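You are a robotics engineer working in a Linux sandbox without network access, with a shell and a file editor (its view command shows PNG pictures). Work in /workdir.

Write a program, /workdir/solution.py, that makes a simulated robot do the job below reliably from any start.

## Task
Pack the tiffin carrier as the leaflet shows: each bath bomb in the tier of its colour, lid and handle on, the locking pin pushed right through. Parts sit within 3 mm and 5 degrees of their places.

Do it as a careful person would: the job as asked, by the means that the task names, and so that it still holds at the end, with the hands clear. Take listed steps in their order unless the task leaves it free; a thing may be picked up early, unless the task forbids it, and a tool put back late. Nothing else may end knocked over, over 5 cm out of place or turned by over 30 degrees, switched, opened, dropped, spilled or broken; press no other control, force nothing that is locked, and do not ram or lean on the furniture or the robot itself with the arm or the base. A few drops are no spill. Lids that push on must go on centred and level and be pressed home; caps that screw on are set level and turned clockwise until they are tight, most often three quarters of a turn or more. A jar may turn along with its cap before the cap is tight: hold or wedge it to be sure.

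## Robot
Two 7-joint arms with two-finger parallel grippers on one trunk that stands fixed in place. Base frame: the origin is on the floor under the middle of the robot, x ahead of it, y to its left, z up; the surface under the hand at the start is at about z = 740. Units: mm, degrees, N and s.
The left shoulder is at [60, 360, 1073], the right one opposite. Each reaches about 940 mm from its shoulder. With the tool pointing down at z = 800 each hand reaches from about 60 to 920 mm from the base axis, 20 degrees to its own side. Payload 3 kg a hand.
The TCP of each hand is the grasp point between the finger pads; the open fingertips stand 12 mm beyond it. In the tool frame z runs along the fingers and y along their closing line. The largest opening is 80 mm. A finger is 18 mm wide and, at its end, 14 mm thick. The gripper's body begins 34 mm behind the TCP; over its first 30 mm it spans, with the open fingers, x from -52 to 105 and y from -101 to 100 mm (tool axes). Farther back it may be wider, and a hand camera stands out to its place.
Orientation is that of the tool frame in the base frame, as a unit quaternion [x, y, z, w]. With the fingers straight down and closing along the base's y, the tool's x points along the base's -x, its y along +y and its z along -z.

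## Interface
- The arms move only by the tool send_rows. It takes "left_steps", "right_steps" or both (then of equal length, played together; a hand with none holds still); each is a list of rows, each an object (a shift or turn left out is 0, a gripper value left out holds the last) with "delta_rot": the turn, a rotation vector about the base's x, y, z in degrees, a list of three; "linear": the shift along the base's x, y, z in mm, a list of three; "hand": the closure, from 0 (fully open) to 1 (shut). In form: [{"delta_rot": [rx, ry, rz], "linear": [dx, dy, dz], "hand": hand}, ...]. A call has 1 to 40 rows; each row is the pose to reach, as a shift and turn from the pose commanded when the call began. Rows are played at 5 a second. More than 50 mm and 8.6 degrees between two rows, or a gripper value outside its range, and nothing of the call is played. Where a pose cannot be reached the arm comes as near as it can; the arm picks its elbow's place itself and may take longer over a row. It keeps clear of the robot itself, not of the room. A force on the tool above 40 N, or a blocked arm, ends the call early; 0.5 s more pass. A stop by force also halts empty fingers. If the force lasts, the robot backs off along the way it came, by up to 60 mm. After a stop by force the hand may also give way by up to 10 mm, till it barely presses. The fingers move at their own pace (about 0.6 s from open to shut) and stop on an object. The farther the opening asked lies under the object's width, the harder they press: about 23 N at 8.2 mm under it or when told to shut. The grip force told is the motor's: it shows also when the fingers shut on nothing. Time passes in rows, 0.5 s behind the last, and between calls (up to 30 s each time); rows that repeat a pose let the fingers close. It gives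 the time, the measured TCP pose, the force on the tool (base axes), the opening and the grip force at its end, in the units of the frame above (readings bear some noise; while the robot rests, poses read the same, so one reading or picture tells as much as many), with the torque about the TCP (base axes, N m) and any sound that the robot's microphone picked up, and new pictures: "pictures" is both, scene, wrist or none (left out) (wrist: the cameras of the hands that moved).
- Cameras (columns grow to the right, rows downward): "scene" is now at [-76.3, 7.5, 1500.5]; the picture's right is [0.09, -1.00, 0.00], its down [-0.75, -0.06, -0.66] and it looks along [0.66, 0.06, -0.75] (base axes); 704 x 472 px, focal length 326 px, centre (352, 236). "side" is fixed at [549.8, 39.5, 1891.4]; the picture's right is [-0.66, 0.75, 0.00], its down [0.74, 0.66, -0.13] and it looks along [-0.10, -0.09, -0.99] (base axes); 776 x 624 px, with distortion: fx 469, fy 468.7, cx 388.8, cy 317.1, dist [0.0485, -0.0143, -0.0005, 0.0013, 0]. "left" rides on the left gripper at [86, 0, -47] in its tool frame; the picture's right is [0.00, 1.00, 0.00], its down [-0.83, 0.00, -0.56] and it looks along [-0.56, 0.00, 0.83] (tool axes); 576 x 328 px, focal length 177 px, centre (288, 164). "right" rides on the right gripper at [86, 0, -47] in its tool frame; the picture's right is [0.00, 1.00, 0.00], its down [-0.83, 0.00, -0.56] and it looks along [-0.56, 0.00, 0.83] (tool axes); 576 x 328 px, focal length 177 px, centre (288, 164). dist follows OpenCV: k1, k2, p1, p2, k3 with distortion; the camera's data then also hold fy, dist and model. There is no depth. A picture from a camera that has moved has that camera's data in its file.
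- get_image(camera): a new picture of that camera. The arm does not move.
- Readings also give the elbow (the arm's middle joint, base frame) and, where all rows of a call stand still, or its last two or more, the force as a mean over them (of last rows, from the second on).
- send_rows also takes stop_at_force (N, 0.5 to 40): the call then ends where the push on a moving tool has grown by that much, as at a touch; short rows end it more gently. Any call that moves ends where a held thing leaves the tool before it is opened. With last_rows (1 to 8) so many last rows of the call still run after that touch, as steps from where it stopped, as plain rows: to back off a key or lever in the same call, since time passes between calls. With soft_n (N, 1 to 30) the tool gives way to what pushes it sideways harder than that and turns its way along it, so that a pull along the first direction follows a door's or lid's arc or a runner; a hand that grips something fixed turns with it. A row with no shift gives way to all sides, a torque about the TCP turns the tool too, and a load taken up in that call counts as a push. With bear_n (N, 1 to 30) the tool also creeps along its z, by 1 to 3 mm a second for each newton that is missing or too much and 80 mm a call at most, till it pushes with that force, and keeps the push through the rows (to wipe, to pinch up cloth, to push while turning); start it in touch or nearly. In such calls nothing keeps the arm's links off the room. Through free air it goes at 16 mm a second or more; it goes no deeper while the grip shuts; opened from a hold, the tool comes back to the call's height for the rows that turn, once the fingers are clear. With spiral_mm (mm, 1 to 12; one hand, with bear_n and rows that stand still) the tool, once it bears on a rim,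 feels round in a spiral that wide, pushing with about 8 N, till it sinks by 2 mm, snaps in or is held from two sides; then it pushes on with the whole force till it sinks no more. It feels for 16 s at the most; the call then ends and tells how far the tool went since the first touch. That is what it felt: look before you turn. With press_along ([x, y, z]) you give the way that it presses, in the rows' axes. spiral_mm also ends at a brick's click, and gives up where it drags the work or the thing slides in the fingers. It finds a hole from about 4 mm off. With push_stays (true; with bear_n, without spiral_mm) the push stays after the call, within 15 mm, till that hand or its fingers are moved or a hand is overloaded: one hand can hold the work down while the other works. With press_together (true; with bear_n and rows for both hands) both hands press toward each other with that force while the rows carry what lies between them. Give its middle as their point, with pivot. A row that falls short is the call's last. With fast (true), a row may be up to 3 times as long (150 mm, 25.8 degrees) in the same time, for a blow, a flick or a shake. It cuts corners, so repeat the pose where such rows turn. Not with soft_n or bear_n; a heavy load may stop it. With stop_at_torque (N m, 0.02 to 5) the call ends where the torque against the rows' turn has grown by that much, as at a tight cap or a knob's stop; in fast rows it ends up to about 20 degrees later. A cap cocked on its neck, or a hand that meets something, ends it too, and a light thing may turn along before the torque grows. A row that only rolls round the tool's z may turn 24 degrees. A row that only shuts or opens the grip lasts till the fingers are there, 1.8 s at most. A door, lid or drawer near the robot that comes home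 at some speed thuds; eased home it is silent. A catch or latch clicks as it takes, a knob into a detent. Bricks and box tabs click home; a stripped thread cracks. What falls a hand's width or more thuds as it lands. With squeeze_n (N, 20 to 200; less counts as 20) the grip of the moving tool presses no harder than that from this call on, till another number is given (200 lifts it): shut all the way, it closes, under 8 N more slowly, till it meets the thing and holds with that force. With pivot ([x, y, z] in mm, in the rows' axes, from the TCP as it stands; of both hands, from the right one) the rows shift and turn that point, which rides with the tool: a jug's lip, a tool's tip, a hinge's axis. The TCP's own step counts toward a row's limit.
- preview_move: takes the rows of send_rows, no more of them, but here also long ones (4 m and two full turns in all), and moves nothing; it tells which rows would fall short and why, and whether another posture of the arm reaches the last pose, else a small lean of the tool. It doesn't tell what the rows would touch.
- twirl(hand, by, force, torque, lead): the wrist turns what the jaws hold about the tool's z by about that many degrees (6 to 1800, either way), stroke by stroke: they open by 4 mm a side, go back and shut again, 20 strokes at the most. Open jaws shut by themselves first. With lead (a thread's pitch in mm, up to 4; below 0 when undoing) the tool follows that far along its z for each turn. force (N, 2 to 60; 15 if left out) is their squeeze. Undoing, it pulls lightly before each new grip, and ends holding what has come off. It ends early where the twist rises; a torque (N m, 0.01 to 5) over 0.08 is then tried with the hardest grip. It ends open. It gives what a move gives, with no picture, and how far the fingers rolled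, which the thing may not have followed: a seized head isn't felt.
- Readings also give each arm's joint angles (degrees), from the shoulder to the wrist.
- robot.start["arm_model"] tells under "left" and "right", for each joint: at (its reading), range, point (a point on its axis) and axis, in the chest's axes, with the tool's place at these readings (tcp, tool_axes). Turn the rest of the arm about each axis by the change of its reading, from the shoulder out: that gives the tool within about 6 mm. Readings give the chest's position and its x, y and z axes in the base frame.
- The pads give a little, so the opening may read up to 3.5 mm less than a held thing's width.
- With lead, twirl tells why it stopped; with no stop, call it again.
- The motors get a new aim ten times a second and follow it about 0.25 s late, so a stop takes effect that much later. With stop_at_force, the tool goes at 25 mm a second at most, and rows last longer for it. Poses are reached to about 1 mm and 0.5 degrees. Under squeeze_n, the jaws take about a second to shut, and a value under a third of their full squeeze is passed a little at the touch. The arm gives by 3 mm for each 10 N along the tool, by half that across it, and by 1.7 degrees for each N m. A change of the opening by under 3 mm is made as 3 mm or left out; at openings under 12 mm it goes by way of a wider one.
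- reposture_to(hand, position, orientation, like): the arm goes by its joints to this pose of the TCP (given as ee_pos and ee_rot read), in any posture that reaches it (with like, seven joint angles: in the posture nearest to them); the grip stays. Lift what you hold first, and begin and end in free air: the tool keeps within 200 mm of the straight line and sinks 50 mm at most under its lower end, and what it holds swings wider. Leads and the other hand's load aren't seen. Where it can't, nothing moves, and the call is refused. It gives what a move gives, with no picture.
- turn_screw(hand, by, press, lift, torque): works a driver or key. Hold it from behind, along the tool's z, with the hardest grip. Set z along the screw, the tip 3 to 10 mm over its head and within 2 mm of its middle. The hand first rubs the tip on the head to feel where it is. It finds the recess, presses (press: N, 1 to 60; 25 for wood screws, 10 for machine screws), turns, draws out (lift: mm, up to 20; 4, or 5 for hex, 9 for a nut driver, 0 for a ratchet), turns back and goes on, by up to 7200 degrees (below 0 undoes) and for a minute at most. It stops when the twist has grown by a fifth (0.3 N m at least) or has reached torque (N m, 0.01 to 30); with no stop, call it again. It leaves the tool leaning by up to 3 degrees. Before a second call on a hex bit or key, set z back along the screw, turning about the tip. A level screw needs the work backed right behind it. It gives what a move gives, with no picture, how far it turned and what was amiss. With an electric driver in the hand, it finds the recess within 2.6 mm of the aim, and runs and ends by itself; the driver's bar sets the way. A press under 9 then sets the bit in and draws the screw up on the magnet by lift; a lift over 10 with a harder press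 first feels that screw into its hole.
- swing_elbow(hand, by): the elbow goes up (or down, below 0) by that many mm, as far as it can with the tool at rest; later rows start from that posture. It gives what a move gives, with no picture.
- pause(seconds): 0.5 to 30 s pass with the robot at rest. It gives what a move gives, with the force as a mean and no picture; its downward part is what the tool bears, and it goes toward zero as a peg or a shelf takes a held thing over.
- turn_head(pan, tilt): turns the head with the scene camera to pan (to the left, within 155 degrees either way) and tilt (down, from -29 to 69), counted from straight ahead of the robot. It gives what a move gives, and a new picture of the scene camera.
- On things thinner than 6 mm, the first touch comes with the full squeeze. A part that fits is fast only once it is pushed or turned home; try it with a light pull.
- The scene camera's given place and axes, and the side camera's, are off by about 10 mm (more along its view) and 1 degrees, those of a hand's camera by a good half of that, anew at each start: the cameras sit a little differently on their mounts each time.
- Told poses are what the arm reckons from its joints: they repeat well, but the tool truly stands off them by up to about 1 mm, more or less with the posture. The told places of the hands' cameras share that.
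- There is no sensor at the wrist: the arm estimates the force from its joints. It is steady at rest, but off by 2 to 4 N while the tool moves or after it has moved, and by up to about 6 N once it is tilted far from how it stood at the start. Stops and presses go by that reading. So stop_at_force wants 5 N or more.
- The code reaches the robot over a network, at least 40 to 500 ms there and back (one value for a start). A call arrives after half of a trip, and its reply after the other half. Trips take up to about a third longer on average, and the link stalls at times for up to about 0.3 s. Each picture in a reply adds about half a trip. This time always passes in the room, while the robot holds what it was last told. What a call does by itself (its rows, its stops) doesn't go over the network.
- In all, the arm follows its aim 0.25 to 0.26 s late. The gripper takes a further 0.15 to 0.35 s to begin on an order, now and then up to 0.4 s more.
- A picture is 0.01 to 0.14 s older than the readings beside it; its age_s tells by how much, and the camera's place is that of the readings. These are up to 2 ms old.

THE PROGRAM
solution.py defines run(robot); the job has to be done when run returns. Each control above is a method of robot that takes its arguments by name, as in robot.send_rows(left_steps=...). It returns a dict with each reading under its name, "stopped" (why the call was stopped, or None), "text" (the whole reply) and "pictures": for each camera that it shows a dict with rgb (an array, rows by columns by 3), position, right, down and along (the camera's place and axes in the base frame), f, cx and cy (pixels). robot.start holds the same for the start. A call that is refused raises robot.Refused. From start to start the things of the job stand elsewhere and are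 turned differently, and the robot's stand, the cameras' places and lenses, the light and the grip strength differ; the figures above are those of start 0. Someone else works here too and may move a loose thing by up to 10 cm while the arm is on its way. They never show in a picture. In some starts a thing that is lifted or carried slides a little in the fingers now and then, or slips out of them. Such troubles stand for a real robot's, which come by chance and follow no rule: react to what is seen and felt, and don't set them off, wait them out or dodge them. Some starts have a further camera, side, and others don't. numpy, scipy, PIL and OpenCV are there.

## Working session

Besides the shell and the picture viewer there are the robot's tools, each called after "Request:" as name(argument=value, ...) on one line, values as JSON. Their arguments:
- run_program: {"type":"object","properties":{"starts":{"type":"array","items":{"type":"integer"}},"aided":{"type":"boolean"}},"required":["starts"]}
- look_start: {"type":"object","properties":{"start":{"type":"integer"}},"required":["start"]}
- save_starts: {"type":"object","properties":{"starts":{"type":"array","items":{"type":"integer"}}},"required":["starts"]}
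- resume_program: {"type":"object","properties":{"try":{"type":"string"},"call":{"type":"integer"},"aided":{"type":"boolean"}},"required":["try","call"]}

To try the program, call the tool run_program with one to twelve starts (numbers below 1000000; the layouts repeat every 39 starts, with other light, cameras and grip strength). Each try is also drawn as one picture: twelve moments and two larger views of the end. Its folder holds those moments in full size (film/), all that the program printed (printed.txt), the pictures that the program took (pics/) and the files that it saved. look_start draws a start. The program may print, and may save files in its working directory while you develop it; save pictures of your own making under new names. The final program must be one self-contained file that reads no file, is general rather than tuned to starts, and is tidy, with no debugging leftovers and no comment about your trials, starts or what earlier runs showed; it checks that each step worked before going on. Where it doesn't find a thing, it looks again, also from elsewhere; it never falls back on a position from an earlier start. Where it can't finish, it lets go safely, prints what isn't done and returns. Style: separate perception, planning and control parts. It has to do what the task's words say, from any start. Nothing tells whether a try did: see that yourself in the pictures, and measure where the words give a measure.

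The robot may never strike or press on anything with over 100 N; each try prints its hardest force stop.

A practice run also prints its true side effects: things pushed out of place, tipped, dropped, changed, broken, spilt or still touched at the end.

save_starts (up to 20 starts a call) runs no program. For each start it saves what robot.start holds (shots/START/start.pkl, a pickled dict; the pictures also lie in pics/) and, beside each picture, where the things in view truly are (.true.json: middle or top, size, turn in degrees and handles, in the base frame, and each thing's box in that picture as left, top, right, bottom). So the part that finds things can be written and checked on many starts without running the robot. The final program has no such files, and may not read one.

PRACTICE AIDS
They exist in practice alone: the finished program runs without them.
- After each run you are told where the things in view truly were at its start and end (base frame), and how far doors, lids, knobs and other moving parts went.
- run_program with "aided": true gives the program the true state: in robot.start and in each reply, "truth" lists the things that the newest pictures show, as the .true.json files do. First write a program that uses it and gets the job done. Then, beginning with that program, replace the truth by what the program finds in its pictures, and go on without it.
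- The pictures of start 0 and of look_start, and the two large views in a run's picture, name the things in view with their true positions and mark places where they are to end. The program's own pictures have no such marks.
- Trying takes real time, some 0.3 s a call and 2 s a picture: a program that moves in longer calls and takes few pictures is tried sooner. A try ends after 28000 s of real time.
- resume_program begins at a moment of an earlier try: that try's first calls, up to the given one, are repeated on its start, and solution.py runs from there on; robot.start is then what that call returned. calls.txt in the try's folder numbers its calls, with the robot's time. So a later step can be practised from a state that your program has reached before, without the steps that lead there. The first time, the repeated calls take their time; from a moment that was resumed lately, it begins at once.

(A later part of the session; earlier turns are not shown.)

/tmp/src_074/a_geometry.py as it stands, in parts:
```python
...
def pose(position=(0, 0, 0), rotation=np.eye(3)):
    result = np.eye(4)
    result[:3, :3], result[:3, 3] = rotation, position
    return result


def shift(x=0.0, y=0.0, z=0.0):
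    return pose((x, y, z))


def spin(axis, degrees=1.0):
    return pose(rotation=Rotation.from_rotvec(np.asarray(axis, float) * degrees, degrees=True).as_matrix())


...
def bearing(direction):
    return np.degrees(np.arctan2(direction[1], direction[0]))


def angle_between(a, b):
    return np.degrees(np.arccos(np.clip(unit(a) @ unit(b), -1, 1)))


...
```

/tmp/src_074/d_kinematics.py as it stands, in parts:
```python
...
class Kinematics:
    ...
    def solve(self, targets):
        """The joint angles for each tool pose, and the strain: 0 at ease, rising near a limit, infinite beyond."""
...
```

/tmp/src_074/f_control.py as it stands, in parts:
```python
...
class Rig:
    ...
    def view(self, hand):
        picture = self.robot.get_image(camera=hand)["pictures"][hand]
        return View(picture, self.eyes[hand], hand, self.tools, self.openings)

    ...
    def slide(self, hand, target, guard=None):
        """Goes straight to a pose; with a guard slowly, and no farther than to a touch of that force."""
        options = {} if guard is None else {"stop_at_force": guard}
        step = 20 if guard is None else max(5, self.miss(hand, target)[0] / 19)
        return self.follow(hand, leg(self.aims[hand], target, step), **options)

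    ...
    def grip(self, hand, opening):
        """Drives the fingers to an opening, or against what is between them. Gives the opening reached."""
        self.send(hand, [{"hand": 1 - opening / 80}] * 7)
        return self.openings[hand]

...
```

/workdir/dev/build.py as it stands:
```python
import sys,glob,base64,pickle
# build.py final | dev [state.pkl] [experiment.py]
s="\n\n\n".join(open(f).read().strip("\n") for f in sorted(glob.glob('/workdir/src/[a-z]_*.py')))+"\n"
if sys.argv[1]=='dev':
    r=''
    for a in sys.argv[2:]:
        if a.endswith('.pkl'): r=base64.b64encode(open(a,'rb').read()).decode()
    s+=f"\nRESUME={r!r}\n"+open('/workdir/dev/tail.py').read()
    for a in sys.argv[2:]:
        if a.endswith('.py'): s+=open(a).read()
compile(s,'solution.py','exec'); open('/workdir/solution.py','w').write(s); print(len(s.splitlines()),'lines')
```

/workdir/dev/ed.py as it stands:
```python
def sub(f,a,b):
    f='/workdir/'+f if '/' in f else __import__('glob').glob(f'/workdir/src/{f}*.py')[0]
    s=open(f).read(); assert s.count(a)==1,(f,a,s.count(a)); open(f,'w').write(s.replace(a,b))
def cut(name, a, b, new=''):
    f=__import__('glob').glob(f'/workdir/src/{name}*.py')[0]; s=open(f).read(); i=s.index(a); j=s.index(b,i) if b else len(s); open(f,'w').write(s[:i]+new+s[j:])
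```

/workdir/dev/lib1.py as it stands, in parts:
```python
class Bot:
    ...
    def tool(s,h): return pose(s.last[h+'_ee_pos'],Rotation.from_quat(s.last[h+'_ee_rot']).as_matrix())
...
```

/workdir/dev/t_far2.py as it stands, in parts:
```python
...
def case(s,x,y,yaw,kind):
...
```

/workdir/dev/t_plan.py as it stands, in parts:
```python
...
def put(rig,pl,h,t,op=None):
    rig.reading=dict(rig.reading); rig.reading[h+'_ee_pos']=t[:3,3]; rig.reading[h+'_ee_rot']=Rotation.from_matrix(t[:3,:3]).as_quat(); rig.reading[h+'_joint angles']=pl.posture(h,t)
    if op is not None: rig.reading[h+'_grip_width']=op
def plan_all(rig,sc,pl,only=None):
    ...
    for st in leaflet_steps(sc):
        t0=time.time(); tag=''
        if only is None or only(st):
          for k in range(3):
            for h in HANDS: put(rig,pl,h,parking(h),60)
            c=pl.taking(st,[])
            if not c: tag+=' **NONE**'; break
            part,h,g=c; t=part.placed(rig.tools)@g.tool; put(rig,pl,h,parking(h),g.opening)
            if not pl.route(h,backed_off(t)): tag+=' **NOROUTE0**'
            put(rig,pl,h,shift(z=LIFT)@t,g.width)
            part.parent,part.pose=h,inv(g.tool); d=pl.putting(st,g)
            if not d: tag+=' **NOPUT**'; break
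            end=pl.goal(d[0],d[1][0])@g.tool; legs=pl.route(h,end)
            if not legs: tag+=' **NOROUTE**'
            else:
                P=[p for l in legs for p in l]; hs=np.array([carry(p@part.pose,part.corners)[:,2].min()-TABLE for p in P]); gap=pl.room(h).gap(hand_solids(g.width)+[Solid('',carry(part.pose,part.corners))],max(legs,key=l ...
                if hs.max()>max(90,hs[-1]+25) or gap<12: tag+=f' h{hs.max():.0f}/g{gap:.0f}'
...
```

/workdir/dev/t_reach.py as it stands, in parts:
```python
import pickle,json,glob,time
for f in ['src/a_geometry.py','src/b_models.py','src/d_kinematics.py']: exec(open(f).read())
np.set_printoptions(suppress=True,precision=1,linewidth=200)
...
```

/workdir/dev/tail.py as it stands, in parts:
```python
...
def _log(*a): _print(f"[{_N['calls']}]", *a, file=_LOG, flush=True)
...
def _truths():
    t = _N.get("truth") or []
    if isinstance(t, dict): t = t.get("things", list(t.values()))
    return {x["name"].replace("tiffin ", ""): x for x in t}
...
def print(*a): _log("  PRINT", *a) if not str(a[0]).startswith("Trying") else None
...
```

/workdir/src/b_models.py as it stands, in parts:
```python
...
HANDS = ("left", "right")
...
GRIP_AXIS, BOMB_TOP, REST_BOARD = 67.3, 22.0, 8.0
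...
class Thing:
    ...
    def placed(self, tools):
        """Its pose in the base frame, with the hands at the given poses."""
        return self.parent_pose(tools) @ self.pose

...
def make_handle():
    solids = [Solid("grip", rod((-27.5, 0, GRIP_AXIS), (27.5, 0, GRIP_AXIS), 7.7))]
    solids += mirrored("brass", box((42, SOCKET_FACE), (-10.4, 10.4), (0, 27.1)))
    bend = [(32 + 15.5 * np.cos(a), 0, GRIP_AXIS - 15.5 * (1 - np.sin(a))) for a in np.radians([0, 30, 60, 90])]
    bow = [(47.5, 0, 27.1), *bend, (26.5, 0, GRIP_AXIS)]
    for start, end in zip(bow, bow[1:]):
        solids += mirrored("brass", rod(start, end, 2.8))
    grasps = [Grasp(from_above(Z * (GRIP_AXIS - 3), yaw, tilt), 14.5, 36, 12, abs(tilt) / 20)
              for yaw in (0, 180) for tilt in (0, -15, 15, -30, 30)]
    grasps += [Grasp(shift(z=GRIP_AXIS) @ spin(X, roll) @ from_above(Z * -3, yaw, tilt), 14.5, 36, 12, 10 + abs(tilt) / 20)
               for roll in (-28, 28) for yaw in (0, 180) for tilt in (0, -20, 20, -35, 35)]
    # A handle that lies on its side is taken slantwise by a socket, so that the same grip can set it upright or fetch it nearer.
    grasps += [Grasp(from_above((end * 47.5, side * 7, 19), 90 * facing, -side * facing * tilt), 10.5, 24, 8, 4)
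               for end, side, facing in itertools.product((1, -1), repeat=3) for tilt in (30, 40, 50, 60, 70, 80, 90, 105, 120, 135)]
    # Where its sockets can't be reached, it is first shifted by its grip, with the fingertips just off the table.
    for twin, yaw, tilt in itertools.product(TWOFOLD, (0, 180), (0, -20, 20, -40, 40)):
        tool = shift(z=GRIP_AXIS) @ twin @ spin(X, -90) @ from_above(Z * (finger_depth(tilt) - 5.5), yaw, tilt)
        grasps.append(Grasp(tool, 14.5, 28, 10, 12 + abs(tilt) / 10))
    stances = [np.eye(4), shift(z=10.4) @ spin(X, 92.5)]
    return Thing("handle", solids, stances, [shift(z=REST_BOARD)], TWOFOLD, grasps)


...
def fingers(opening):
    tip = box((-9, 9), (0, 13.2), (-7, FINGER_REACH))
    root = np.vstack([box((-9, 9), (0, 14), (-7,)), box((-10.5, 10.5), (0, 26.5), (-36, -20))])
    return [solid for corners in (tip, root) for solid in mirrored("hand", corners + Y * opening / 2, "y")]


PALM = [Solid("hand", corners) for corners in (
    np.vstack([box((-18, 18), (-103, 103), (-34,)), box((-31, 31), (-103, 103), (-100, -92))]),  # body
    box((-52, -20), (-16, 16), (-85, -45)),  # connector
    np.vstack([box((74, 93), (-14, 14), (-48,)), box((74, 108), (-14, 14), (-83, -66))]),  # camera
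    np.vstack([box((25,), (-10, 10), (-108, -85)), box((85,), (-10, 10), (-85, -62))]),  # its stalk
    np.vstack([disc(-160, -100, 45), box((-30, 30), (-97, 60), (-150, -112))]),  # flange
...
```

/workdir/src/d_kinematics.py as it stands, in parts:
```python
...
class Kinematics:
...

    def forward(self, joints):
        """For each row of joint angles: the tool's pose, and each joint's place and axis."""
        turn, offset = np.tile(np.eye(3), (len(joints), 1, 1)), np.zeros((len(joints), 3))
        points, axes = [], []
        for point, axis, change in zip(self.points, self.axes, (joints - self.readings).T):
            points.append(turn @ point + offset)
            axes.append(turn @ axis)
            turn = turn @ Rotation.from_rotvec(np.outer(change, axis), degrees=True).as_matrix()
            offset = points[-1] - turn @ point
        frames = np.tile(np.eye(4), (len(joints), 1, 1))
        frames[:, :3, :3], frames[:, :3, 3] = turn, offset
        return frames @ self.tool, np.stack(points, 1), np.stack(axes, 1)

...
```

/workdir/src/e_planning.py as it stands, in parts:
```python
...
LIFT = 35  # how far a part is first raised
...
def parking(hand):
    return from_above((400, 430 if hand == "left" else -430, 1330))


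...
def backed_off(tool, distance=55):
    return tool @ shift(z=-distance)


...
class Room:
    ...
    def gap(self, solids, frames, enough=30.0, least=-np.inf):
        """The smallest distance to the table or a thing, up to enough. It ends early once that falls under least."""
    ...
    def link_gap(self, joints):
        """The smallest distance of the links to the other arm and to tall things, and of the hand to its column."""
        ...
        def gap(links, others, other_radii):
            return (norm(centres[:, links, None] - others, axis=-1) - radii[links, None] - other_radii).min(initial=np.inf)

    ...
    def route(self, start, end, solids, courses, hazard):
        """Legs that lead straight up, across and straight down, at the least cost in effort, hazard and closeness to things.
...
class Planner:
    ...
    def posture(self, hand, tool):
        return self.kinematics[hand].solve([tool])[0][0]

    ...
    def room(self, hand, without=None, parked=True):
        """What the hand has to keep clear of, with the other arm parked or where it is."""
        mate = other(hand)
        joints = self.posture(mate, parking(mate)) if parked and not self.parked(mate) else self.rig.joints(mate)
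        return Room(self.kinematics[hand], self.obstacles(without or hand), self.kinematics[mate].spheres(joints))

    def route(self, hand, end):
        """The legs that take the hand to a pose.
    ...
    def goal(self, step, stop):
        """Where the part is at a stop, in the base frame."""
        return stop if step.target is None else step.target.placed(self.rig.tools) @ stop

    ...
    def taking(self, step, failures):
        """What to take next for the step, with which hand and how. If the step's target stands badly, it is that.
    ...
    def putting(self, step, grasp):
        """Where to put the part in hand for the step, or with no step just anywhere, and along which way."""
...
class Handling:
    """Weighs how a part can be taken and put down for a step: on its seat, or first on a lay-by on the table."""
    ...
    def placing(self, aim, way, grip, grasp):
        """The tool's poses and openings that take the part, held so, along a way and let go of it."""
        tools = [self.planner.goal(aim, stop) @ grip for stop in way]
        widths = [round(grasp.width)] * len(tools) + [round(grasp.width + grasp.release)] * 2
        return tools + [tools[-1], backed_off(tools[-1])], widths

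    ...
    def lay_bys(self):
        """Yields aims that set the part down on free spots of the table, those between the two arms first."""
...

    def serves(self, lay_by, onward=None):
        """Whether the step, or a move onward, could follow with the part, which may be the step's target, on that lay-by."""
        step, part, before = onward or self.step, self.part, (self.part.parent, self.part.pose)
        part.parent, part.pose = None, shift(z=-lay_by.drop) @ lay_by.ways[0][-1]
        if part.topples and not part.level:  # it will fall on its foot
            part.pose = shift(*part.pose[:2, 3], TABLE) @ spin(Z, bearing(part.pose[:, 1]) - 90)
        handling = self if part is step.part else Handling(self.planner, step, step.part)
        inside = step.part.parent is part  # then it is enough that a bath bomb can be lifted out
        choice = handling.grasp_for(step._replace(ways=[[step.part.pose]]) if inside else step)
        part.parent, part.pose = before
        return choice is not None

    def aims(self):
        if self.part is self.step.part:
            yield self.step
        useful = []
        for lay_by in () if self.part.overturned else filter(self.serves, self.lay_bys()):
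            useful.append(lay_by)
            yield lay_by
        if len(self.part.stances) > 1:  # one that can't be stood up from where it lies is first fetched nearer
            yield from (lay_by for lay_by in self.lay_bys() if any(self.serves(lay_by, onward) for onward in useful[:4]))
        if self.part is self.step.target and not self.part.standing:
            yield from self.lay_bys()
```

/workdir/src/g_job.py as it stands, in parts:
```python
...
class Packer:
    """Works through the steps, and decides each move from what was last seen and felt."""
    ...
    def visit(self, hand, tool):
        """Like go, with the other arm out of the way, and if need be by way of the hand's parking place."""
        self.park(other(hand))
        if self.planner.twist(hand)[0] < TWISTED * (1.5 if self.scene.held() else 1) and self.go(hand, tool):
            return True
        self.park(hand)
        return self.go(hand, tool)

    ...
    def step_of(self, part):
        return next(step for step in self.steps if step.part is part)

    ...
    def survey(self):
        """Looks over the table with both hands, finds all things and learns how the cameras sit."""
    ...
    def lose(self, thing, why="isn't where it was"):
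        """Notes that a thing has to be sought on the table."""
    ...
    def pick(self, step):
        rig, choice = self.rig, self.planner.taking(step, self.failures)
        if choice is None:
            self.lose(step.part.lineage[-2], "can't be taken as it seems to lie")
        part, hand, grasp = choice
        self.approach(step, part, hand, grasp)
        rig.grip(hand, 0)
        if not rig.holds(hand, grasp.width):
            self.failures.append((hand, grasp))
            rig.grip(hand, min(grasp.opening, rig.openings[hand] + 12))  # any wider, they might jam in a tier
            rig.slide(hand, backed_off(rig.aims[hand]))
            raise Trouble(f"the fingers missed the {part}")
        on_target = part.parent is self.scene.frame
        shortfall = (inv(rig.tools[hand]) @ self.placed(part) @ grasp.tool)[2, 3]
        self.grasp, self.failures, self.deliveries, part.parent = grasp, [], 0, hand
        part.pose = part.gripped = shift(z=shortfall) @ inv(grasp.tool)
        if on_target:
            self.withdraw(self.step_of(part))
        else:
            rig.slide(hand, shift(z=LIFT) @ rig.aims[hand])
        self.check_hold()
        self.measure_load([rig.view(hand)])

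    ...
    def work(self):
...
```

```bash
cd /workdir && cat > dev/t_far5.py <<'EOF'
exec(open('/workdir/dev/t_far2.py').read().split("if 't_far2'")[0])
def rate(room,T,ops):
    j,strain=room.kinematics.solve(np.array(T))
    if not np.isfinite(strain).all():
        k=room.kinematics; m=np.minimum(j-k.usable[:,0],k.usable[:,1]-j).min(0); return f'j{m.argmin()+1}:{m.min():.0f}'
    gaps=np.array([[room.gap(fingers(round(o)),[t]),room.gap(PALM,[t])-3,room.link_gap(q)-5] for t,q,o in zip(T,j,ops)]).min(0)
    return 'ok' if gaps.min()>0 else ('fing','palm','link')[gaps.argmin()]+f"{gaps.min():.0f}"
if 't_far5' in sys.argv[0]:
 for s in map(int,sys.argv[1:]):
  rig,sc,pl,st,part=case(s,822,91,152,1); H=Handling(pl,st,part); ok=Counter(); bad={}
  for g in part.grasps:
    if g.cost!=4 or g.tool[0,3]<0: continue
    tilt=round(angle_between(g.tool[:3,2],-Z)); up=g.tool[2,0]>0
    if tilt<50 or (tilt<60 and up): continue
    for h in HANDS:
        for way in st.ways:
            r=rate(H.rooms[h],*H.placing(st,way,g.tool,g))
            if r=='ok': ok[f"{h[0]}{tilt}{'u' if up else 'd'}"]+=1
            elif tilt<=70: bad.setdefault(f"{h[0]}{tilt}{'u' if up else 'd'}",set()).add(r)
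  print(s,sc.frame.pose[:2,3].round(),round(bearing(sc.frame.pose[:,0])),*ok, bad if len(ok)<2 else '')
EOF
(python dev/t_far5.py $(seq 0 19) > /tmp/a.txt &  python dev/t_far5.py $(seq 20 38) > /tmp/b.txt; wait); cat /tmp/a.txt /tmp/b.txt
```

```text
0 [644.  48.] 86 r60u {'l60u': {'j4:-31', 'j4:-27', 'j5:-35', 'j5:-19'}, 'r60u': {'j4:-13', 'j5:-6'}, 'l70u': {'j5:-29', 'j4:-13', 'j4:-7', 'j5:-43'}, 'r70u': {'j4:-17', 'j5:-16', 'j4:-13', 'j5:-0'}, 'l50d': {'j7:-22', 'j4:-12', 'j4:-13', 'j7:-14'}, 'r50d': {'j7:-0', 'j4:-13', 'j7:-11'}, 'l60d': {'j4:-31', 'j4:-27', 'j7:-25', 'j5:-35'}, 'r60d': {'j7:-25', 'j4:-13', 'j7:-17'}, 'l70d': {'j5:-29', 'j4:-13', 'j4:-7', 'j5:-43'}, 'r70d': {'j4:-17', 'j7:-26', 'j4:-13', 'j7:-19'}}
1 [582.  65.] 84 r60u r70u 
2 [460.  54.] 81 l60u r60u l70u r70u r80u r90u l50d r50d l60d r60d l70d r70d r80d l80d l80u 
3 [597. 156.] -102 r60u r70u r80u r90u r50d 
4 [404.  64.] -83 l60u r60u l70u r70u l80u r80u l90u l105u l50d r50d l60d r60d l70d r70d l80d r80d l90d 
5 [480.  19.] -3 l60u l70u l80u l90u l50d r50d l60d l70d l80d l90d r60d r60u r70u 
6 [741. 162.] -124 l50d r50d r60d r60u r70u r80u r90u r105u 
7 [497.  24.] 4 l60u r60u l70u l80u l90u l50d r50d l60d r60d l70d r70d r80d r70u r80u 
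8 [685. -29.] 164 l60u r60u l70u l80u l90u l50d r50d l60d r60d l70d l80d l90d r70d r80d r70u r80u l105u 
9 [573. 100.] -110 r60u r70u r80u r90u r50d r105u 
10 [498.  38.] -169 l60u r60u l70u r70u l80u r80u r90u l50d r50d l60d r60d r70d r80d r90d r105u 
11 [354.  79.] 15 l60u r60u l70u r70u l80u r80u l90u l50d r50d l60d l70d l80d l90d r60d r70d l105u 
12 [550. -10.] 7 l60u r60u l70u r70u r80u r90u l50d r50d l60d r60d l70d r70d r80d r90d r105u 
13 [489. 119.] -85 l60u r60u l70u l80u l50d l60d l70d l80d l90d l90u 
14 [470. -24.] -67 l60u r60u l70u l80u l90u l50d r50d l60d r60d l70d l80d l90d l105u 
15 [402. -51.] -87 l60u r60u l70u r70u l80u r80u r90u r105u l50d r50d l60d r60d l70d r70d l80d r80d r90d l90d l90u 
16 [548.  11.] -170 l60u r60u r70u r80u r90u r105u l50d r50d l60d r60d r70d r80d r90d 
17 [490. 141.] -1 l60u l70u l80u l90u l105u l50d r50d l60d l70d l80d l90d r60d r60u 
18 [297. 216.] -84 l60u r60u l70u r70u l80u r80u l90u r90u l105u l50d r50d l60d r60d l70d r70d l80d r80d l90d r90d r105u 
19 [429.  -6.] 67 l60u r60u r70u r80u r90u r105u l50d r50d l60d r60d r70d r80d r90d 
20 [496.  18.] -89 r60u l50d r50d r60d l60d l70d l60u l70u 
21 [513.  99.] -96 l60u r60u r70u r80u l50d r50d l60d 
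22 [419. 106.] 6 l60u l70u l80u l90u l50d r50d l60d l70d r60d r60u l105u 
23 [405. -39.] 83 l60u r60u l70u r70u r80u r90u l50d r50d l60d r60d l70d r70d r80d r90d l80d l90d l80u l90u r105u 
24 [365.   9.] 123 l60u r60u l70u r70u l80u r80u l90u l105u l50d r50d l60d r60d l70d r70d l80d r80d l90d 
25 [437. 168.] 0 l60u l70u l80u l90u l105u l50d l60d l70d l80d l90d r50d 
26 [530. 200.] 168 l60u l70u l80u l90u l105u l50d r50d l60d l70d l80d l90d 
27 [457.  74.] -8 l60u l70u l80u l90u l105u l50d l60d l70d l80d l90d r50d 
28 [307. 119.] -34 l60u l70u l80u l90u l105u l50d r50d l60d l70d l80d l90d 
29 [497. 125.] -102 l60u r60u r70u r80u r90u l50d r50d l60d r60d l70d l70u 
30 [643.  31.] -85 {'l60u': {'j4:-13', 'j4:-8', 'j5:-2', 'j5:-18'}, 'r60u': {'j5:-6', 'j4:-13', 'j5:-24', 'j4:-31'}, 'l70u': {'j5:-12', 'j4:-13', 'j5:-26', 'j4:-11'}, 'r70u': {'j5:-19', 'j4:-13', 'j5:-33'}, 'l50d': {'j7:-18', 'j4:-13', 'j4:-12', 'j7:-8'}, 'r50d': {'j4:-15', 'j4:-13', 'j7:-15', 'j7:-4'}, 'l60d': {'j4:-13', 'j7:-25', 'j4:-8'}, 'r60d': {'j4:-13', 'j7:-25', 'j4:-31', 'j7:-24'}, 'l70d': {'j4:-13', 'j5:-26', 'j7:-21', 'j4:-11'}, 'r70d': {'j4:-13', 'j7:-20', 'j5:-33'}}
31 [530. 120.] -90 l60u r60u r70u l50d l60d l70d l70u 
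32 [312.  84.] 51 l60u r60u l70u r70u l80u r80u l90u r90u l50d r50d l60d r60d l70d r70d l80d r80d l90d r90d r105u 
33 [572. -19.] -9 l60u l70u l80u l90u l105u l50d r50d l60d l70d l80d l90d r60d r70d r60u r70u 
34 [321.  12.] 66 l60u r60u l70u r70u l80u r80u l90u r90u r105u l50d r50d l60d r60d l70d r70d l80d r80d l90d r90d 
35 [667.  30.] 176 l60u r60u l70u r70u l80u l90u l50d r50d l60d r60d l70d r70d l80d l90d r80d r90d r80u r90u l105u 
36 [353. -31.] 33 l60u r60u l70u r70u r80u r90u r105u l50d r50d l60d r60d l70d r70d r80d r90d 
37 [592. 128.] -58 l60u l70u l50d r50d l60d l70d l80d l80u l90u 
38 [491.  86.] -174 l60u r60u l70u l80u l90u l105u l50d r50d l60d r60d l70d l80d r70d r80d r70u r80u 
```

```bash
cd /workdir && python - <<'EOF'
exec(open('dev/ed.py').read())
sub('e_planning', '''    def serves(self, lay_by, onward=None):
        """Whether the step, or a move onward, could follow with the part, which may be the step's target, on that lay-by."""
        step, part, before = onward or self.step, self.part, (self.part.parent, self.part.pose)
''', '''    def serves(self, lay_by):
        """Whether the step could go on with the part, which may be the step's target, on that lay-by."""
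        step, part, before = self.step, self.part, (self.part.parent, self.part.pose)
''')
sub('e_planning', '''        useful = []
        for lay_by in () if self.part.overturned else filter(self.serves, self.lay_bys()):
            useful.append(lay_by)
            yield lay_by
        if len(self.part.stances) > 1:  # one that can't be stood up from where it lies is first fetched nearer
            yield from (lay_by for lay_by in self.lay_bys() if any(self.serves(lay_by, onward) for onward in useful[:4]))
''','''        if not self.part.overturned:
            yield from filter(self.serves, self.lay_bys())
''')
sub('b_models', "(30, 40, 50, 60, 70, 80, 90, 105, 120, 135)]", "(40, 50, 60, 70, 80, 90, 100, 110, 120, 135)]")
sub('d_kinematics', '''    def forward(self, joints):''', '''    def stretch(self):
        """Allows a straighter elbow and more twist in the forearm, for a part that can't be handled otherwise."""
        self.usable[3, 0], self.usable[4] = 30, (-118, 118)

    def forward(self, joints):''')
sub('g_job', '''        if choice is None:
            self.lose(''', '''        if choice is None:
            for arm in self.planner.kinematics.values():
                arm.stretch()
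            self.lose(''')
EOF
cat > dev/t_far4.py <<'EOF'
exec(open('/workdir/dev/t_far2.py').read().split("if 't_far2'")[0])
C=[(30,848,10,-27,1),(6,823,20,52,1),(30,822,91,152,1),(30,803,149,115,1),(3,842,-51,143,1),(30,762,149,-110,1),(30,776,62,123,1),(30,858,139,14,1),(30,748,115,-36,1),(30,853,36,-148,1),(30,520,-120,10,1),(0,520,-120,100,1)]
for s,x,y,yaw,kind in C[int(sys.argv[1])::2]:
    rig,sc,pl,st,part=case(s,x,y,yaw,kind); t=time.time()
    for a in pl.kinematics.values(): a.stretch()
    if not sc.leaflet.known: print('noleaf')
    print(s,x,y,yaw,plan_all(rig,sc,pl,lambda q:q.part is part) if 0 else '',end=' ')
    tag=''
    for k in range(3):
        for h in HANDS: put(rig,pl,h,parking(h),60)
        c=pl.taking(st,[])
        if not c: tag+=' NONE'; break
        _,h,g=c; T=part.placed(rig.tools)@g.tool; put(rig,pl,h,parking(h),g.opening)
        if not pl.route(h,backed_off(T)): tag+=' NOROUTE0'
        put(rig,pl,h,shift(z=LIFT)@T,g.width); part.parent,part.pose=h,inv(g.tool); d=pl.putting(st,g)
        if not d: tag+=' NOPUT'; break
        end=pl.goal(d[0],d[1][0])@g.tool
        if not pl.route(h,end):
            tag+=' noroute'; put(rig,pl,h,parking(h),g.width)
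            if not pl.route(h,end): tag+=' NOROUTE'
        tag+=f" {h[0]}{g.cost:.0f}/{angle_between(g.tool[:3,2],-Z):.0f}{pl.posture(h,end).round().astype(int)[3:]}"
        part.parent,part.pose=d[0].target,d[1][-1]
        if d[0] is st: tag+=' done'; break
    print(tag,f'{time.time()-t:.0f}s',flush=True)
EOF
(python dev/t_far4.py 0 > /tmp/a.txt 2>&1 &  python dev/t_far4.py 1 > /tmp/b.txt 2>&1; wait); cat /tmp/a.txt /tmp/b.txt
```

```text
30 848 10 -27   NONE 16s
30 822 91 152   l4/80[ 95  -8  50 -41] r4/60[ 106 -102   27  -53] done 14s
3 842 -51 143   r4/110[125 -15  11  60] r4/70[106 -88  52 -48] done 10s
30 776 62 123   l4/80[ 95  -8  50 -41] r4/60[ 106 -102   27  -53] done 12s
30 748 115 -36   l4/120[131   2   1 -60] r4/60[ 106 -102   27  -53] done 13s
30 520 -120 10   r4/60[ 106 -102   27  -53] done 6s
6 823 20 52   r4/120[106 -17  58 -31] r4/70[ 60 -55  66 -69] done 11s
30 803 149 115   l4/90[102  -2  39 -47] r4/60[ 106 -102   27  -53] done 13s
30 762 149 -110   l4/70[ 113 -110   42  -40] done 10s
30 858 139 14   l4/120[131   2   1 -60] r4/60[ 106 -102   27  -53] done 10s
30 853 36 -148   NONE 17s
0 520 -120 100   r4/80[ 103 -108   50  -37] done 5s
```

```bash
cd /workdir && cat > dev/x10.py <<'EOF'

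def experiment(p):
    """Only the handle, on the empty frame; it is first thrown on its side, or its grasps are restricted."""
    rig, sc = p.rig, p.scene; p.survey(); p.survey = lambda: None
    p.steps = [p.step_of(sc.handle)]; st = p.steps[0]; h = sc.handle; fx, fy = sc.frame.pose[:2, 3]
    mode = "rolled" if fx > 670 else "grip" if fy > 100 else "lying"; _print(mode)
    if mode == "rolled":
        h.grasps = [g for g in h.grasps if 10 <= g.cost < 12]
    else:
        p.pick(st); hand = h.parent
        lb = [l for l in Handling(p.planner, st, h).lay_bys() if l.ways[0][-1][2, 2] > 0.5 and l.ways[0][-1][0, 3] > 540][0]
        for way in lb.ways:
            if p.visit(hand, shift(z=12) @ way[-1] @ shift(z=GRIP_AXIS) @ spin(X, 35) @ shift(z=-GRIP_AXIS) @ inv(h.pose)): break
        rig.grip(hand, 50); rig.slide(hand, backed_off(rig.aims[hand])); rig.view(hand); _log("THROWN", _truths().get("handle"))
        with suppress(Trouble): p.lose(h)
        if mode == "grip":
            everything = h.grasps; h.grasps = [g for g in everything if g.cost >= 12]
            pick = p.pick
            def once(step):
                serves = Handling.serves; Handling.serves = lambda s, lb: lb.ways[0][-1][2, 2] < 0.5
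                try: pick(step)
                finally: Handling.serves = serves
                h.grasps, p.pick = everything, pick
            p.pick = once
    Packer.work(p)
EOF
python dev/build.py dev dev/x10.py
```

```text
2193 lines
```

Request:
run_program(starts=[30,69,0,3,9,8,6], aided=true)

```text
start 30: the program ran to its end; ended at 724 s after 308 calls; force stops 0; side effects: none; picture: runs/075_start30/film.png
truly, at the start (base frame, mm): tiffin frame middle [643.0, 31.0, 834.0], turned -85.0 degrees; green tier middle [745.0, 474.0, 759.0], turned 113.0 degrees; green bath bomb middle [525.0, 115.0, 751.0], turned 83.0 degrees; yellow tier middle [527.0, 252.0, 759.0], turned -91.0 degrees; yellow bath bomb middle [465.0, -143.0, 751.0], turned -88.0 degrees; pink tier middle [778.0, 236.0, 759.0], turned -77.0 degrees; pink bath bomb middle [624.0, -145.0, 751.0], turned -12.0 degrees; blue tier middle [596.0, 418.0, 759.0], turned 134.0 degrees; blue bath bomb middle [521.0, -36.0, 751.0], turned 1.0 degrees; tiffin lid middle [637.0, -264.0, 755.0], turned -67.0 degrees; tiffin handle middle [834.0, 61.0, 778.0], turned -35.0 degrees; locking pin middle [751.0, -74.0, 763.0], turned -100.0 degrees; handle rest middle [775.0, -74.0, 752.0], turned -100.0 degrees
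truly, at the end (base frame, mm): tiffin frame middle [643.0, 31.0, 834.0], turned -85.0 degrees; green tier middle [745.0, 474.0, 759.0], turned 113.0 degrees; green bath bomb middle [525.0, 115.0, 751.0], turned 83.0 degrees; yellow tier middle [527.0, 252.0, 759.0], turned -91.0 degrees; yellow bath bomb middle [465.0, -143.0, 751.0], turned -88.0 degrees; pink tier middle [778.0, 236.0, 759.0], turned -77.0 degrees; pink bath bomb middle [624.0, -145.0, 751.0], turned -12.0 degrees; blue tier middle [596.0, 418.0, 759.0], turned 134.0 degrees; blue bath bomb middle [521.0, -36.0, 751.0], turned 1.0 degrees; tiffin lid middle [637.0, -264.0, 755.0], turned -67.0 degrees; tiffin handle middle [802.0, 57.0, 750.0], turned 2.0 degrees; locking pin middle [751.0, -74.0, 763.0], turned -100.0 degrees
lying
calls 308 pics 66 undone [handle] troubles ["91:handle isn't where it was", "99:handle can't be taken as it seems to lie", "112:handle can't be taken as it seems to lie", "126:handle can't be taken as it seems to lie", "143:handle can't be taken as it seems to lie", "158:handle can't be taken as it seems to lie", "171:handle can't be taken as it seems to lie", "189:handle can't be taken as it seems to lie"] moves []

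start 69: the program ran to its end; ended at 188 s after 80 calls; force stops 0; side effects: none; picture: runs/075_start69/film.png
truly, at the start (base frame, mm): tiffin frame middle [643.0, 31.0, 834.0], turned -85.0 degrees; green tier middle [745.0, 474.0, 759.0], turned 113.0 degrees; green bath bomb middle [525.0, 115.0, 751.0], turned 83.0 degrees; yellow tier middle [527.0, 252.0, 759.0], turned -91.0 degrees; yellow bath bomb middle [465.0, -143.0, 751.0], turned -88.0 degrees; pink tier middle [778.0, 236.0, 759.0], turned -77.0 degrees; pink bath bomb middle [624.0, -145.0, 751.0], turned -12.0 degrees; blue tier middle [596.0, 418.0, 759.0], turned 134.0 degrees; blue bath bomb middle [521.0, -36.0, 751.0], turned 1.0 degrees; tiffin lid middle [637.0, -264.0, 755.0], turned -67.0 degrees; tiffin handle middle [834.0, 61.0, 778.0], turned -35.0 degrees; locking pin middle [751.0, -74.0, 763.0], turned -100.0 degrees; handle rest middle [775.0, -74.0, 752.0], turned -100.0 degrees; leaflet middle [1008.0, 126.0, 873.0], turned -93.0 degrees
truly, at the end (base frame, mm): tiffin frame middle [643.0, 31.0, 834.0], turned -85.0 degrees; green tier middle [745.0, 474.0, 759.0], turned 113.0 degrees; green bath bomb middle [525.0, 115.0, 751.0], turned 83.0 degrees; yellow tier middle [527.0, 252.0, 759.0], turned -91.0 degrees; yellow bath bomb middle [465.0, -143.0, 751.0], turned -88.0 degrees; pink tier middle [778.0, 236.0, 759.0], turned -77.0 degrees; pink bath bomb middle [624.0, -145.0, 751.0], turned -12.0 degrees; blue tier middle [596.0, 418.0, 759.0], turned 134.0 degrees; blue bath bomb middle [521.0, -36.0, 751.0], turned 1.0 degrees; tiffin lid middle [637.0, -264.0, 755.0], turned -67.0 degrees; tiffin handle middle [840.0, 66.0,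 778.0], turned -32.0 degrees; locking pin middle [751.0, -74.0, 763.0], turned -100.0 degrees
lying
calls 80 pics 22 undone [handle] troubles ['76:handle has left fingers'] moves []

start 0: the program ran to its end; ended at 296 s after 164 calls; force stops 0; side effects: none; picture: runs/075_start0/film.png
truly, at the start (base frame, mm): tiffin frame middle [644.0, 48.0, 834.0], turned 86.0 degrees; green tier middle [724.0, 439.0, 759.0], turned -61.0 degrees; green bath bomb middle [449.0, -9.0, 751.0], turned -10.0 degrees; yellow tier middle [525.0, 249.0, 759.0], turned -100.0 degrees; yellow bath bomb middle [452.0, -192.0, 751.0], turned 158.0 degrees; pink tier middle [652.0, 247.0, 759.0], turned 175.0 degrees; pink bath bomb middle [386.0, -90.0, 751.0], turned -137.0 degrees; blue tier middle [539.0, 418.0, 759.0], turned -142.0 degrees; blue bath bomb middle [531.0, -39.0, 751.0], turned -112.0 degrees; tiffin lid middle [536.0, -355.0, 755.0], turned 97.0 degrees; tiffin handle middle [593.0, -155.0, 786.0], turned -79.0 degrees; locking pin middle [552.0, -167.0, 763.0], turned -79.0 degrees; handle rest middle [574.0, -159.0, 752.0], turned -79.0 degrees; leaflet middle [869.0, 126.0, 873.0], turned -97.0 degrees
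truly, at the end (base frame, mm): tiffin frame middle [644.0, 47.0, 834.0], turned 86.0 degrees; green tier middle [724.0, 439.0, 759.0], turned -61.0 degrees; green bath bomb middle [449.0, -9.0, 751.0], turned -10.0 degrees; yellow tier middle [525.0, 249.0, 759.0], turned -100.0 degrees; yellow bath bomb middle [452.0, -192.0, 751.0], turned 158.0 degrees; pink tier middle [652.0, 247.0, 759.0], turned 175.0 degrees; pink bath bomb middle [386.0, -90.0, 751.0], turned -137.0 degrees; blue tier middle [539.0, 418.0, 759.0], turned -142.0 degrees; blue bath bomb middle [531.0, -39.0, 751.0], turned -112.0 degrees; tiffin lid middle [536.0, -355.0, 755.0], turned 97.0 degrees; tiffin handle middle [644.0, 47.0, 942.0], turned -94.0 degrees; locking pin middle [552.0, -167.0, 763.0], turned -79.0 degrees
lying
calls 164 pics 56 undone [] troubles ["84:handle isn't where it was", '124:handle is caught'] moves []

start 3: the program ran to its end; ended at 394 s after 206 calls; force stops 0; side effects: none; picture: runs/075_start3/film.png
truly, at the start (base frame, mm): tiffin frame middle [597.0, 156.0, 834.0], turned -102.0 degrees; green tier middle [761.0, 459.0, 759.0], turned -23.0 degrees; green bath bomb middle [493.0, 47.0, 751.0], turned -82.0 degrees; yellow tier middle [544.0, 318.0, 759.0], turned -7.0 degrees; yellow bath bomb middle [527.0, -151.0, 751.0], turned 117.0 degrees; pink tier middle [762.0, 197.0, 759.0], turned 149.0 degrees; pink bath bomb middle [639.0, -82.0, 751.0], turned -65.0 degrees; blue tier middle [578.0, 467.0, 759.0], turned -62.0 degrees; blue bath bomb middle [600.0, 15.0, 751.0], turned 96.0 degrees; tiffin lid middle [725.0, -215.0, 755.0], turned -138.0 degrees; tiffin handle middle [862.0, -119.0, 778.0], turned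 72.0 degrees; locking pin middle [741.0, -66.0, 753.0], turned -96.0 degrees; handle rest middle [736.0, -28.0, 752.0], turned -96.0 degrees
truly, at the end (base frame, mm): tiffin frame middle [597.0, 156.0, 834.0], turned -102.0 degrees; green tier middle [761.0, 459.0, 759.0], turned -23.0 degrees; green bath bomb middle [493.0, 47.0, 751.0], turned -82.0 degrees; yellow tier middle [544.0, 318.0, 759.0], turned -7.0 degrees; yellow bath bomb middle [527.0, -151.0, 751.0], turned 117.0 degrees; pink tier middle [762.0, 197.0, 759.0], turned 149.0 degrees; pink bath bomb middle [639.0, -82.0, 751.0], turned -65.0 degrees; blue tier middle [578.0, 467.0, 759.0], turned -62.0 degrees; blue bath bomb middle [600.0, 15.0, 751.0], turned 96.0 degrees; tiffin lid middle [725.0, -215.0, 755.0], turned -138.0 degrees; tiffin handle middle [560.0, -290.0, 750.0], turned -1.0 degrees; locking pin middle [741.0, -66.0, 753.0], turned -96.0 degrees
grip
calls 206 pics 66 undone [handle] troubles ["93:handle isn't where it was", "102:handle can't be taken as it seems to lie", "110:handle can't be taken as it seems to lie", "118:handle can't be taken as it seems to lie", "126:handle can't be taken as it seems to lie", "133:handle can't be taken as it seems to lie", "140:handle can't be taken as it seems to lie", "148:handle can't be taken as it seems to lie"] moves []

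start 9: the program ran to its end; ended at 162 s after 76 calls; force stops 0; side effects: tk handle is still touched; picture: runs/075_start9/film.png
truly, at the start (base frame, mm): tiffin frame middle [573.0, 100.0, 834.0], turned -110.0 degrees; green tier middle [604.0, 484.0, 759.0], turned 145.0 degrees; green bath bomb middle [405.0, 141.0, 751.0], turned -173.0 degrees; yellow tier middle [468.0, 261.0, 759.0], turned -15.0 degrees; yellow bath bomb middle [514.0, -115.0, 751.0], turned 107.0 degrees; pink tier middle [621.0, 330.0, 759.0], turned -108.0 degrees; pink bath bomb middle [416.0, -102.0, 751.0], turned -1.0 degrees; blue tier middle [389.0, 542.0, 759.0], turned 130.0 degrees; blue bath bomb middle [396.0, 69.0, 751.0], turned -4.0 degrees; tiffin lid middle [650.0, -216.0, 755.0], turned -95.0 degrees; tiffin handle middle [634.0, -84.0, 786.0], turned -101.0 degrees; locking pin middle [586.0, -73.0, 763.0], turned -87.0 degrees; handle rest middle [608.0, -68.0, 752.0], turned -87.0 degrees; leaflet middle [830.0, 62.0, 873.0], turned -91.0 degrees
truly, at the end (base frame, mm): tiffin frame middle [573.0, 100.0, 834.0], turned -110.0 degrees; green tier middle [604.0, 484.0, 759.0], turned 145.0 degrees; green bath bomb middle [405.0, 141.0, 751.0], turned -173.0 degrees; yellow tier middle [468.0, 261.0, 759.0], turned -15.0 degrees; yellow bath bomb middle [514.0, -115.0, 751.0], turned 107.0 degrees; pink tier middle [621.0, 330.0, 759.0], turned -108.0 degrees; pink bath bomb middle [416.0, -102.0, 751.0], turned -1.0 degrees; blue tier middle [389.0, 542.0, 759.0], turned 130.0 degrees; blue bath bomb middle [396.0, 69.0, 751.0], turned -4.0 degrees; tiffin lid middle [650.0, -216.0, 755.0], turned -95.0 degrees; tiffin handle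 middle [634.0, -84.0, 821.0], turned -101.0 degrees; locking pin middle [585.0, -73.0, 763.0], turned -87.0 degrees; handle rest middle [608.0, -68.0, 752.0], turned -87.0 degrees; leaflet middle [830.0, 62.0, 873.0], turned -91.0 degrees
lying
EXC IndexError: list index out of range
calls 76 pics 23 undone [handle] troubles [] moves []

start 8: the program ran to its end; ended at 187 s after 91 calls; force stops 0; side effects: none; picture: runs/075_start8/film.png
truly, at the start (base frame, mm): tiffin frame middle [685.0, -29.0, 834.0], turned 164.0 degrees; green tier middle [714.0, 370.0, 759.0], turned -34.0 degrees; green bath bomb middle [519.0, -54.0, 751.0], turned -41.0 degrees; yellow tier middle [445.0, 90.0, 759.0], turned -69.0 degrees; yellow bath bomb middle [382.0, -166.0, 751.0], turned -44.0 degrees; pink tier middle [683.0, 144.0, 759.0], turned -178.0 degrees; pink bath bomb middle [390.0, -35.0, 751.0], turned 137.0 degrees; blue tier middle [504.0, 282.0, 759.0], turned -89.0 degrees; blue bath bomb middle [487.0, -172.0, 751.0], turned 156.0 degrees; tiffin lid middle [503.0, -328.0, 755.0], turned 172.0 degrees; tiffin handle middle [722.0, -224.0, 782.0], turned -140.0 degrees; locking pin middle [625.0, -194.0, 763.0], turned -82.0 degrees; handle rest middle [648.0, -187.0, 752.0], turned -82.0 degrees; leaflet middle [905.0, -49.0, 873.0], turned -90.0 degrees
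truly, at the end (base frame, mm): tiffin frame middle [685.0, -28.0, 834.0], turned 164.0 degrees; green tier middle [714.0, 370.0, 759.0], turned -34.0 degrees; green bath bomb middle [519.0, -54.0, 751.0], turned -41.0 degrees; yellow tier middle [445.0, 90.0, 759.0], turned -69.0 degrees; yellow bath bomb middle [382.0, -166.0, 751.0], turned -44.0 degrees; pink tier middle [683.0, 144.0, 759.0], turned -178.0 degrees; pink bath bomb middle [390.0, -35.0, 751.0], turned 137.0 degrees; blue tier middle [504.0, 282.0, 759.0], turned -89.0 degrees; blue bath bomb middle [487.0, -172.0, 751.0], turned 156.0 degrees; tiffin lid middle [503.0, -328.0, 755.0], turned 172.0 degrees; tiffin handle middle [686.0, -28.0, 942.0], turned 164.0 degrees; locking pin middle [625.0, -194.0, 763.0], turned -82.0 degrees
rolled
calls 91 pics 30 undone [] troubles [] moves []

start 6: the program ran to its end; ended at 381 s after 193 calls; force stops 0; side effects: none; picture: runs/075_start6/film.png
truly, at the start (base frame, mm): tiffin frame middle [741.0, 162.0, 834.0], turned -124.0 degrees; green tier middle [817.0, 505.0, 759.0], turned 84.0 degrees; green bath bomb middle [564.0, 101.0, 751.0], turned -142.0 degrees; yellow tier middle [562.0, 288.0, 759.0], turned -121.0 degrees; yellow bath bomb middle [478.0, -113.0, 751.0], turned -87.0 degrees; pink tier middle [723.0, 354.0, 759.0], turned -62.0 degrees; pink bath bomb middle [487.0, 13.0, 751.0], turned 123.0 degrees; blue tier middle [641.0, 536.0, 759.0], turned -106.0 degrees; blue bath bomb middle [601.0, 7.0, 751.0], turned 53.0 degrees; tiffin lid middle [663.0, -259.0, 755.0], turned -166.0 degrees; tiffin handle middle [788.0, -79.0, 753.0], turned -62.0 degrees; locking pin middle [686.0, -91.0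, 763.0], turned -86.0 degrees; handle rest middle [709.0, -86.0, 752.0], turned -86.0 degrees
truly, at the end (base frame, mm): tiffin frame middle [741.0, 162.0, 834.0], turned -124.0 degrees; green tier middle [817.0, 505.0, 759.0], turned 84.0 degrees; green bath bomb middle [564.0, 101.0, 751.0], turned -142.0 degrees; yellow tier middle [562.0, 288.0, 759.0], turned -121.0 degrees; yellow bath bomb middle [478.0, -113.0, 751.0], turned -87.0 degrees; pink tier middle [723.0, 354.0, 759.0], turned -62.0 degrees; pink bath bomb middle [487.0, 13.0, 751.0], turned 123.0 degrees; blue tier middle [641.0, 536.0, 759.0], turned -106.0 degrees; blue bath bomb middle [601.0, 7.0, 751.0], turned 53.0 degrees; tiffin lid middle [663.0, -259.0, 755.0], turned -166.0 degrees; tiffin handle middle [788.0, -79.0, 753.0], turned -62.0 degrees; locking pin middle [686.0, -91.0, 763.0], turned -86.0 degrees
rolled
calls 193 pics 62 undone [handle] troubles ["68:handle can't be taken as it seems to lie", "80:handle can't be taken as it seems to lie", "89:handle can't be taken as it seems to lie", "96:handle can't be taken as it seems to lie", "104:handle can't be taken as it seems to lie", "113:handle can't be taken as it seems to lie", "122:handle can't be taken as it seems to lie", "129:handle can't be taken as it seems to lie"] moves []
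```

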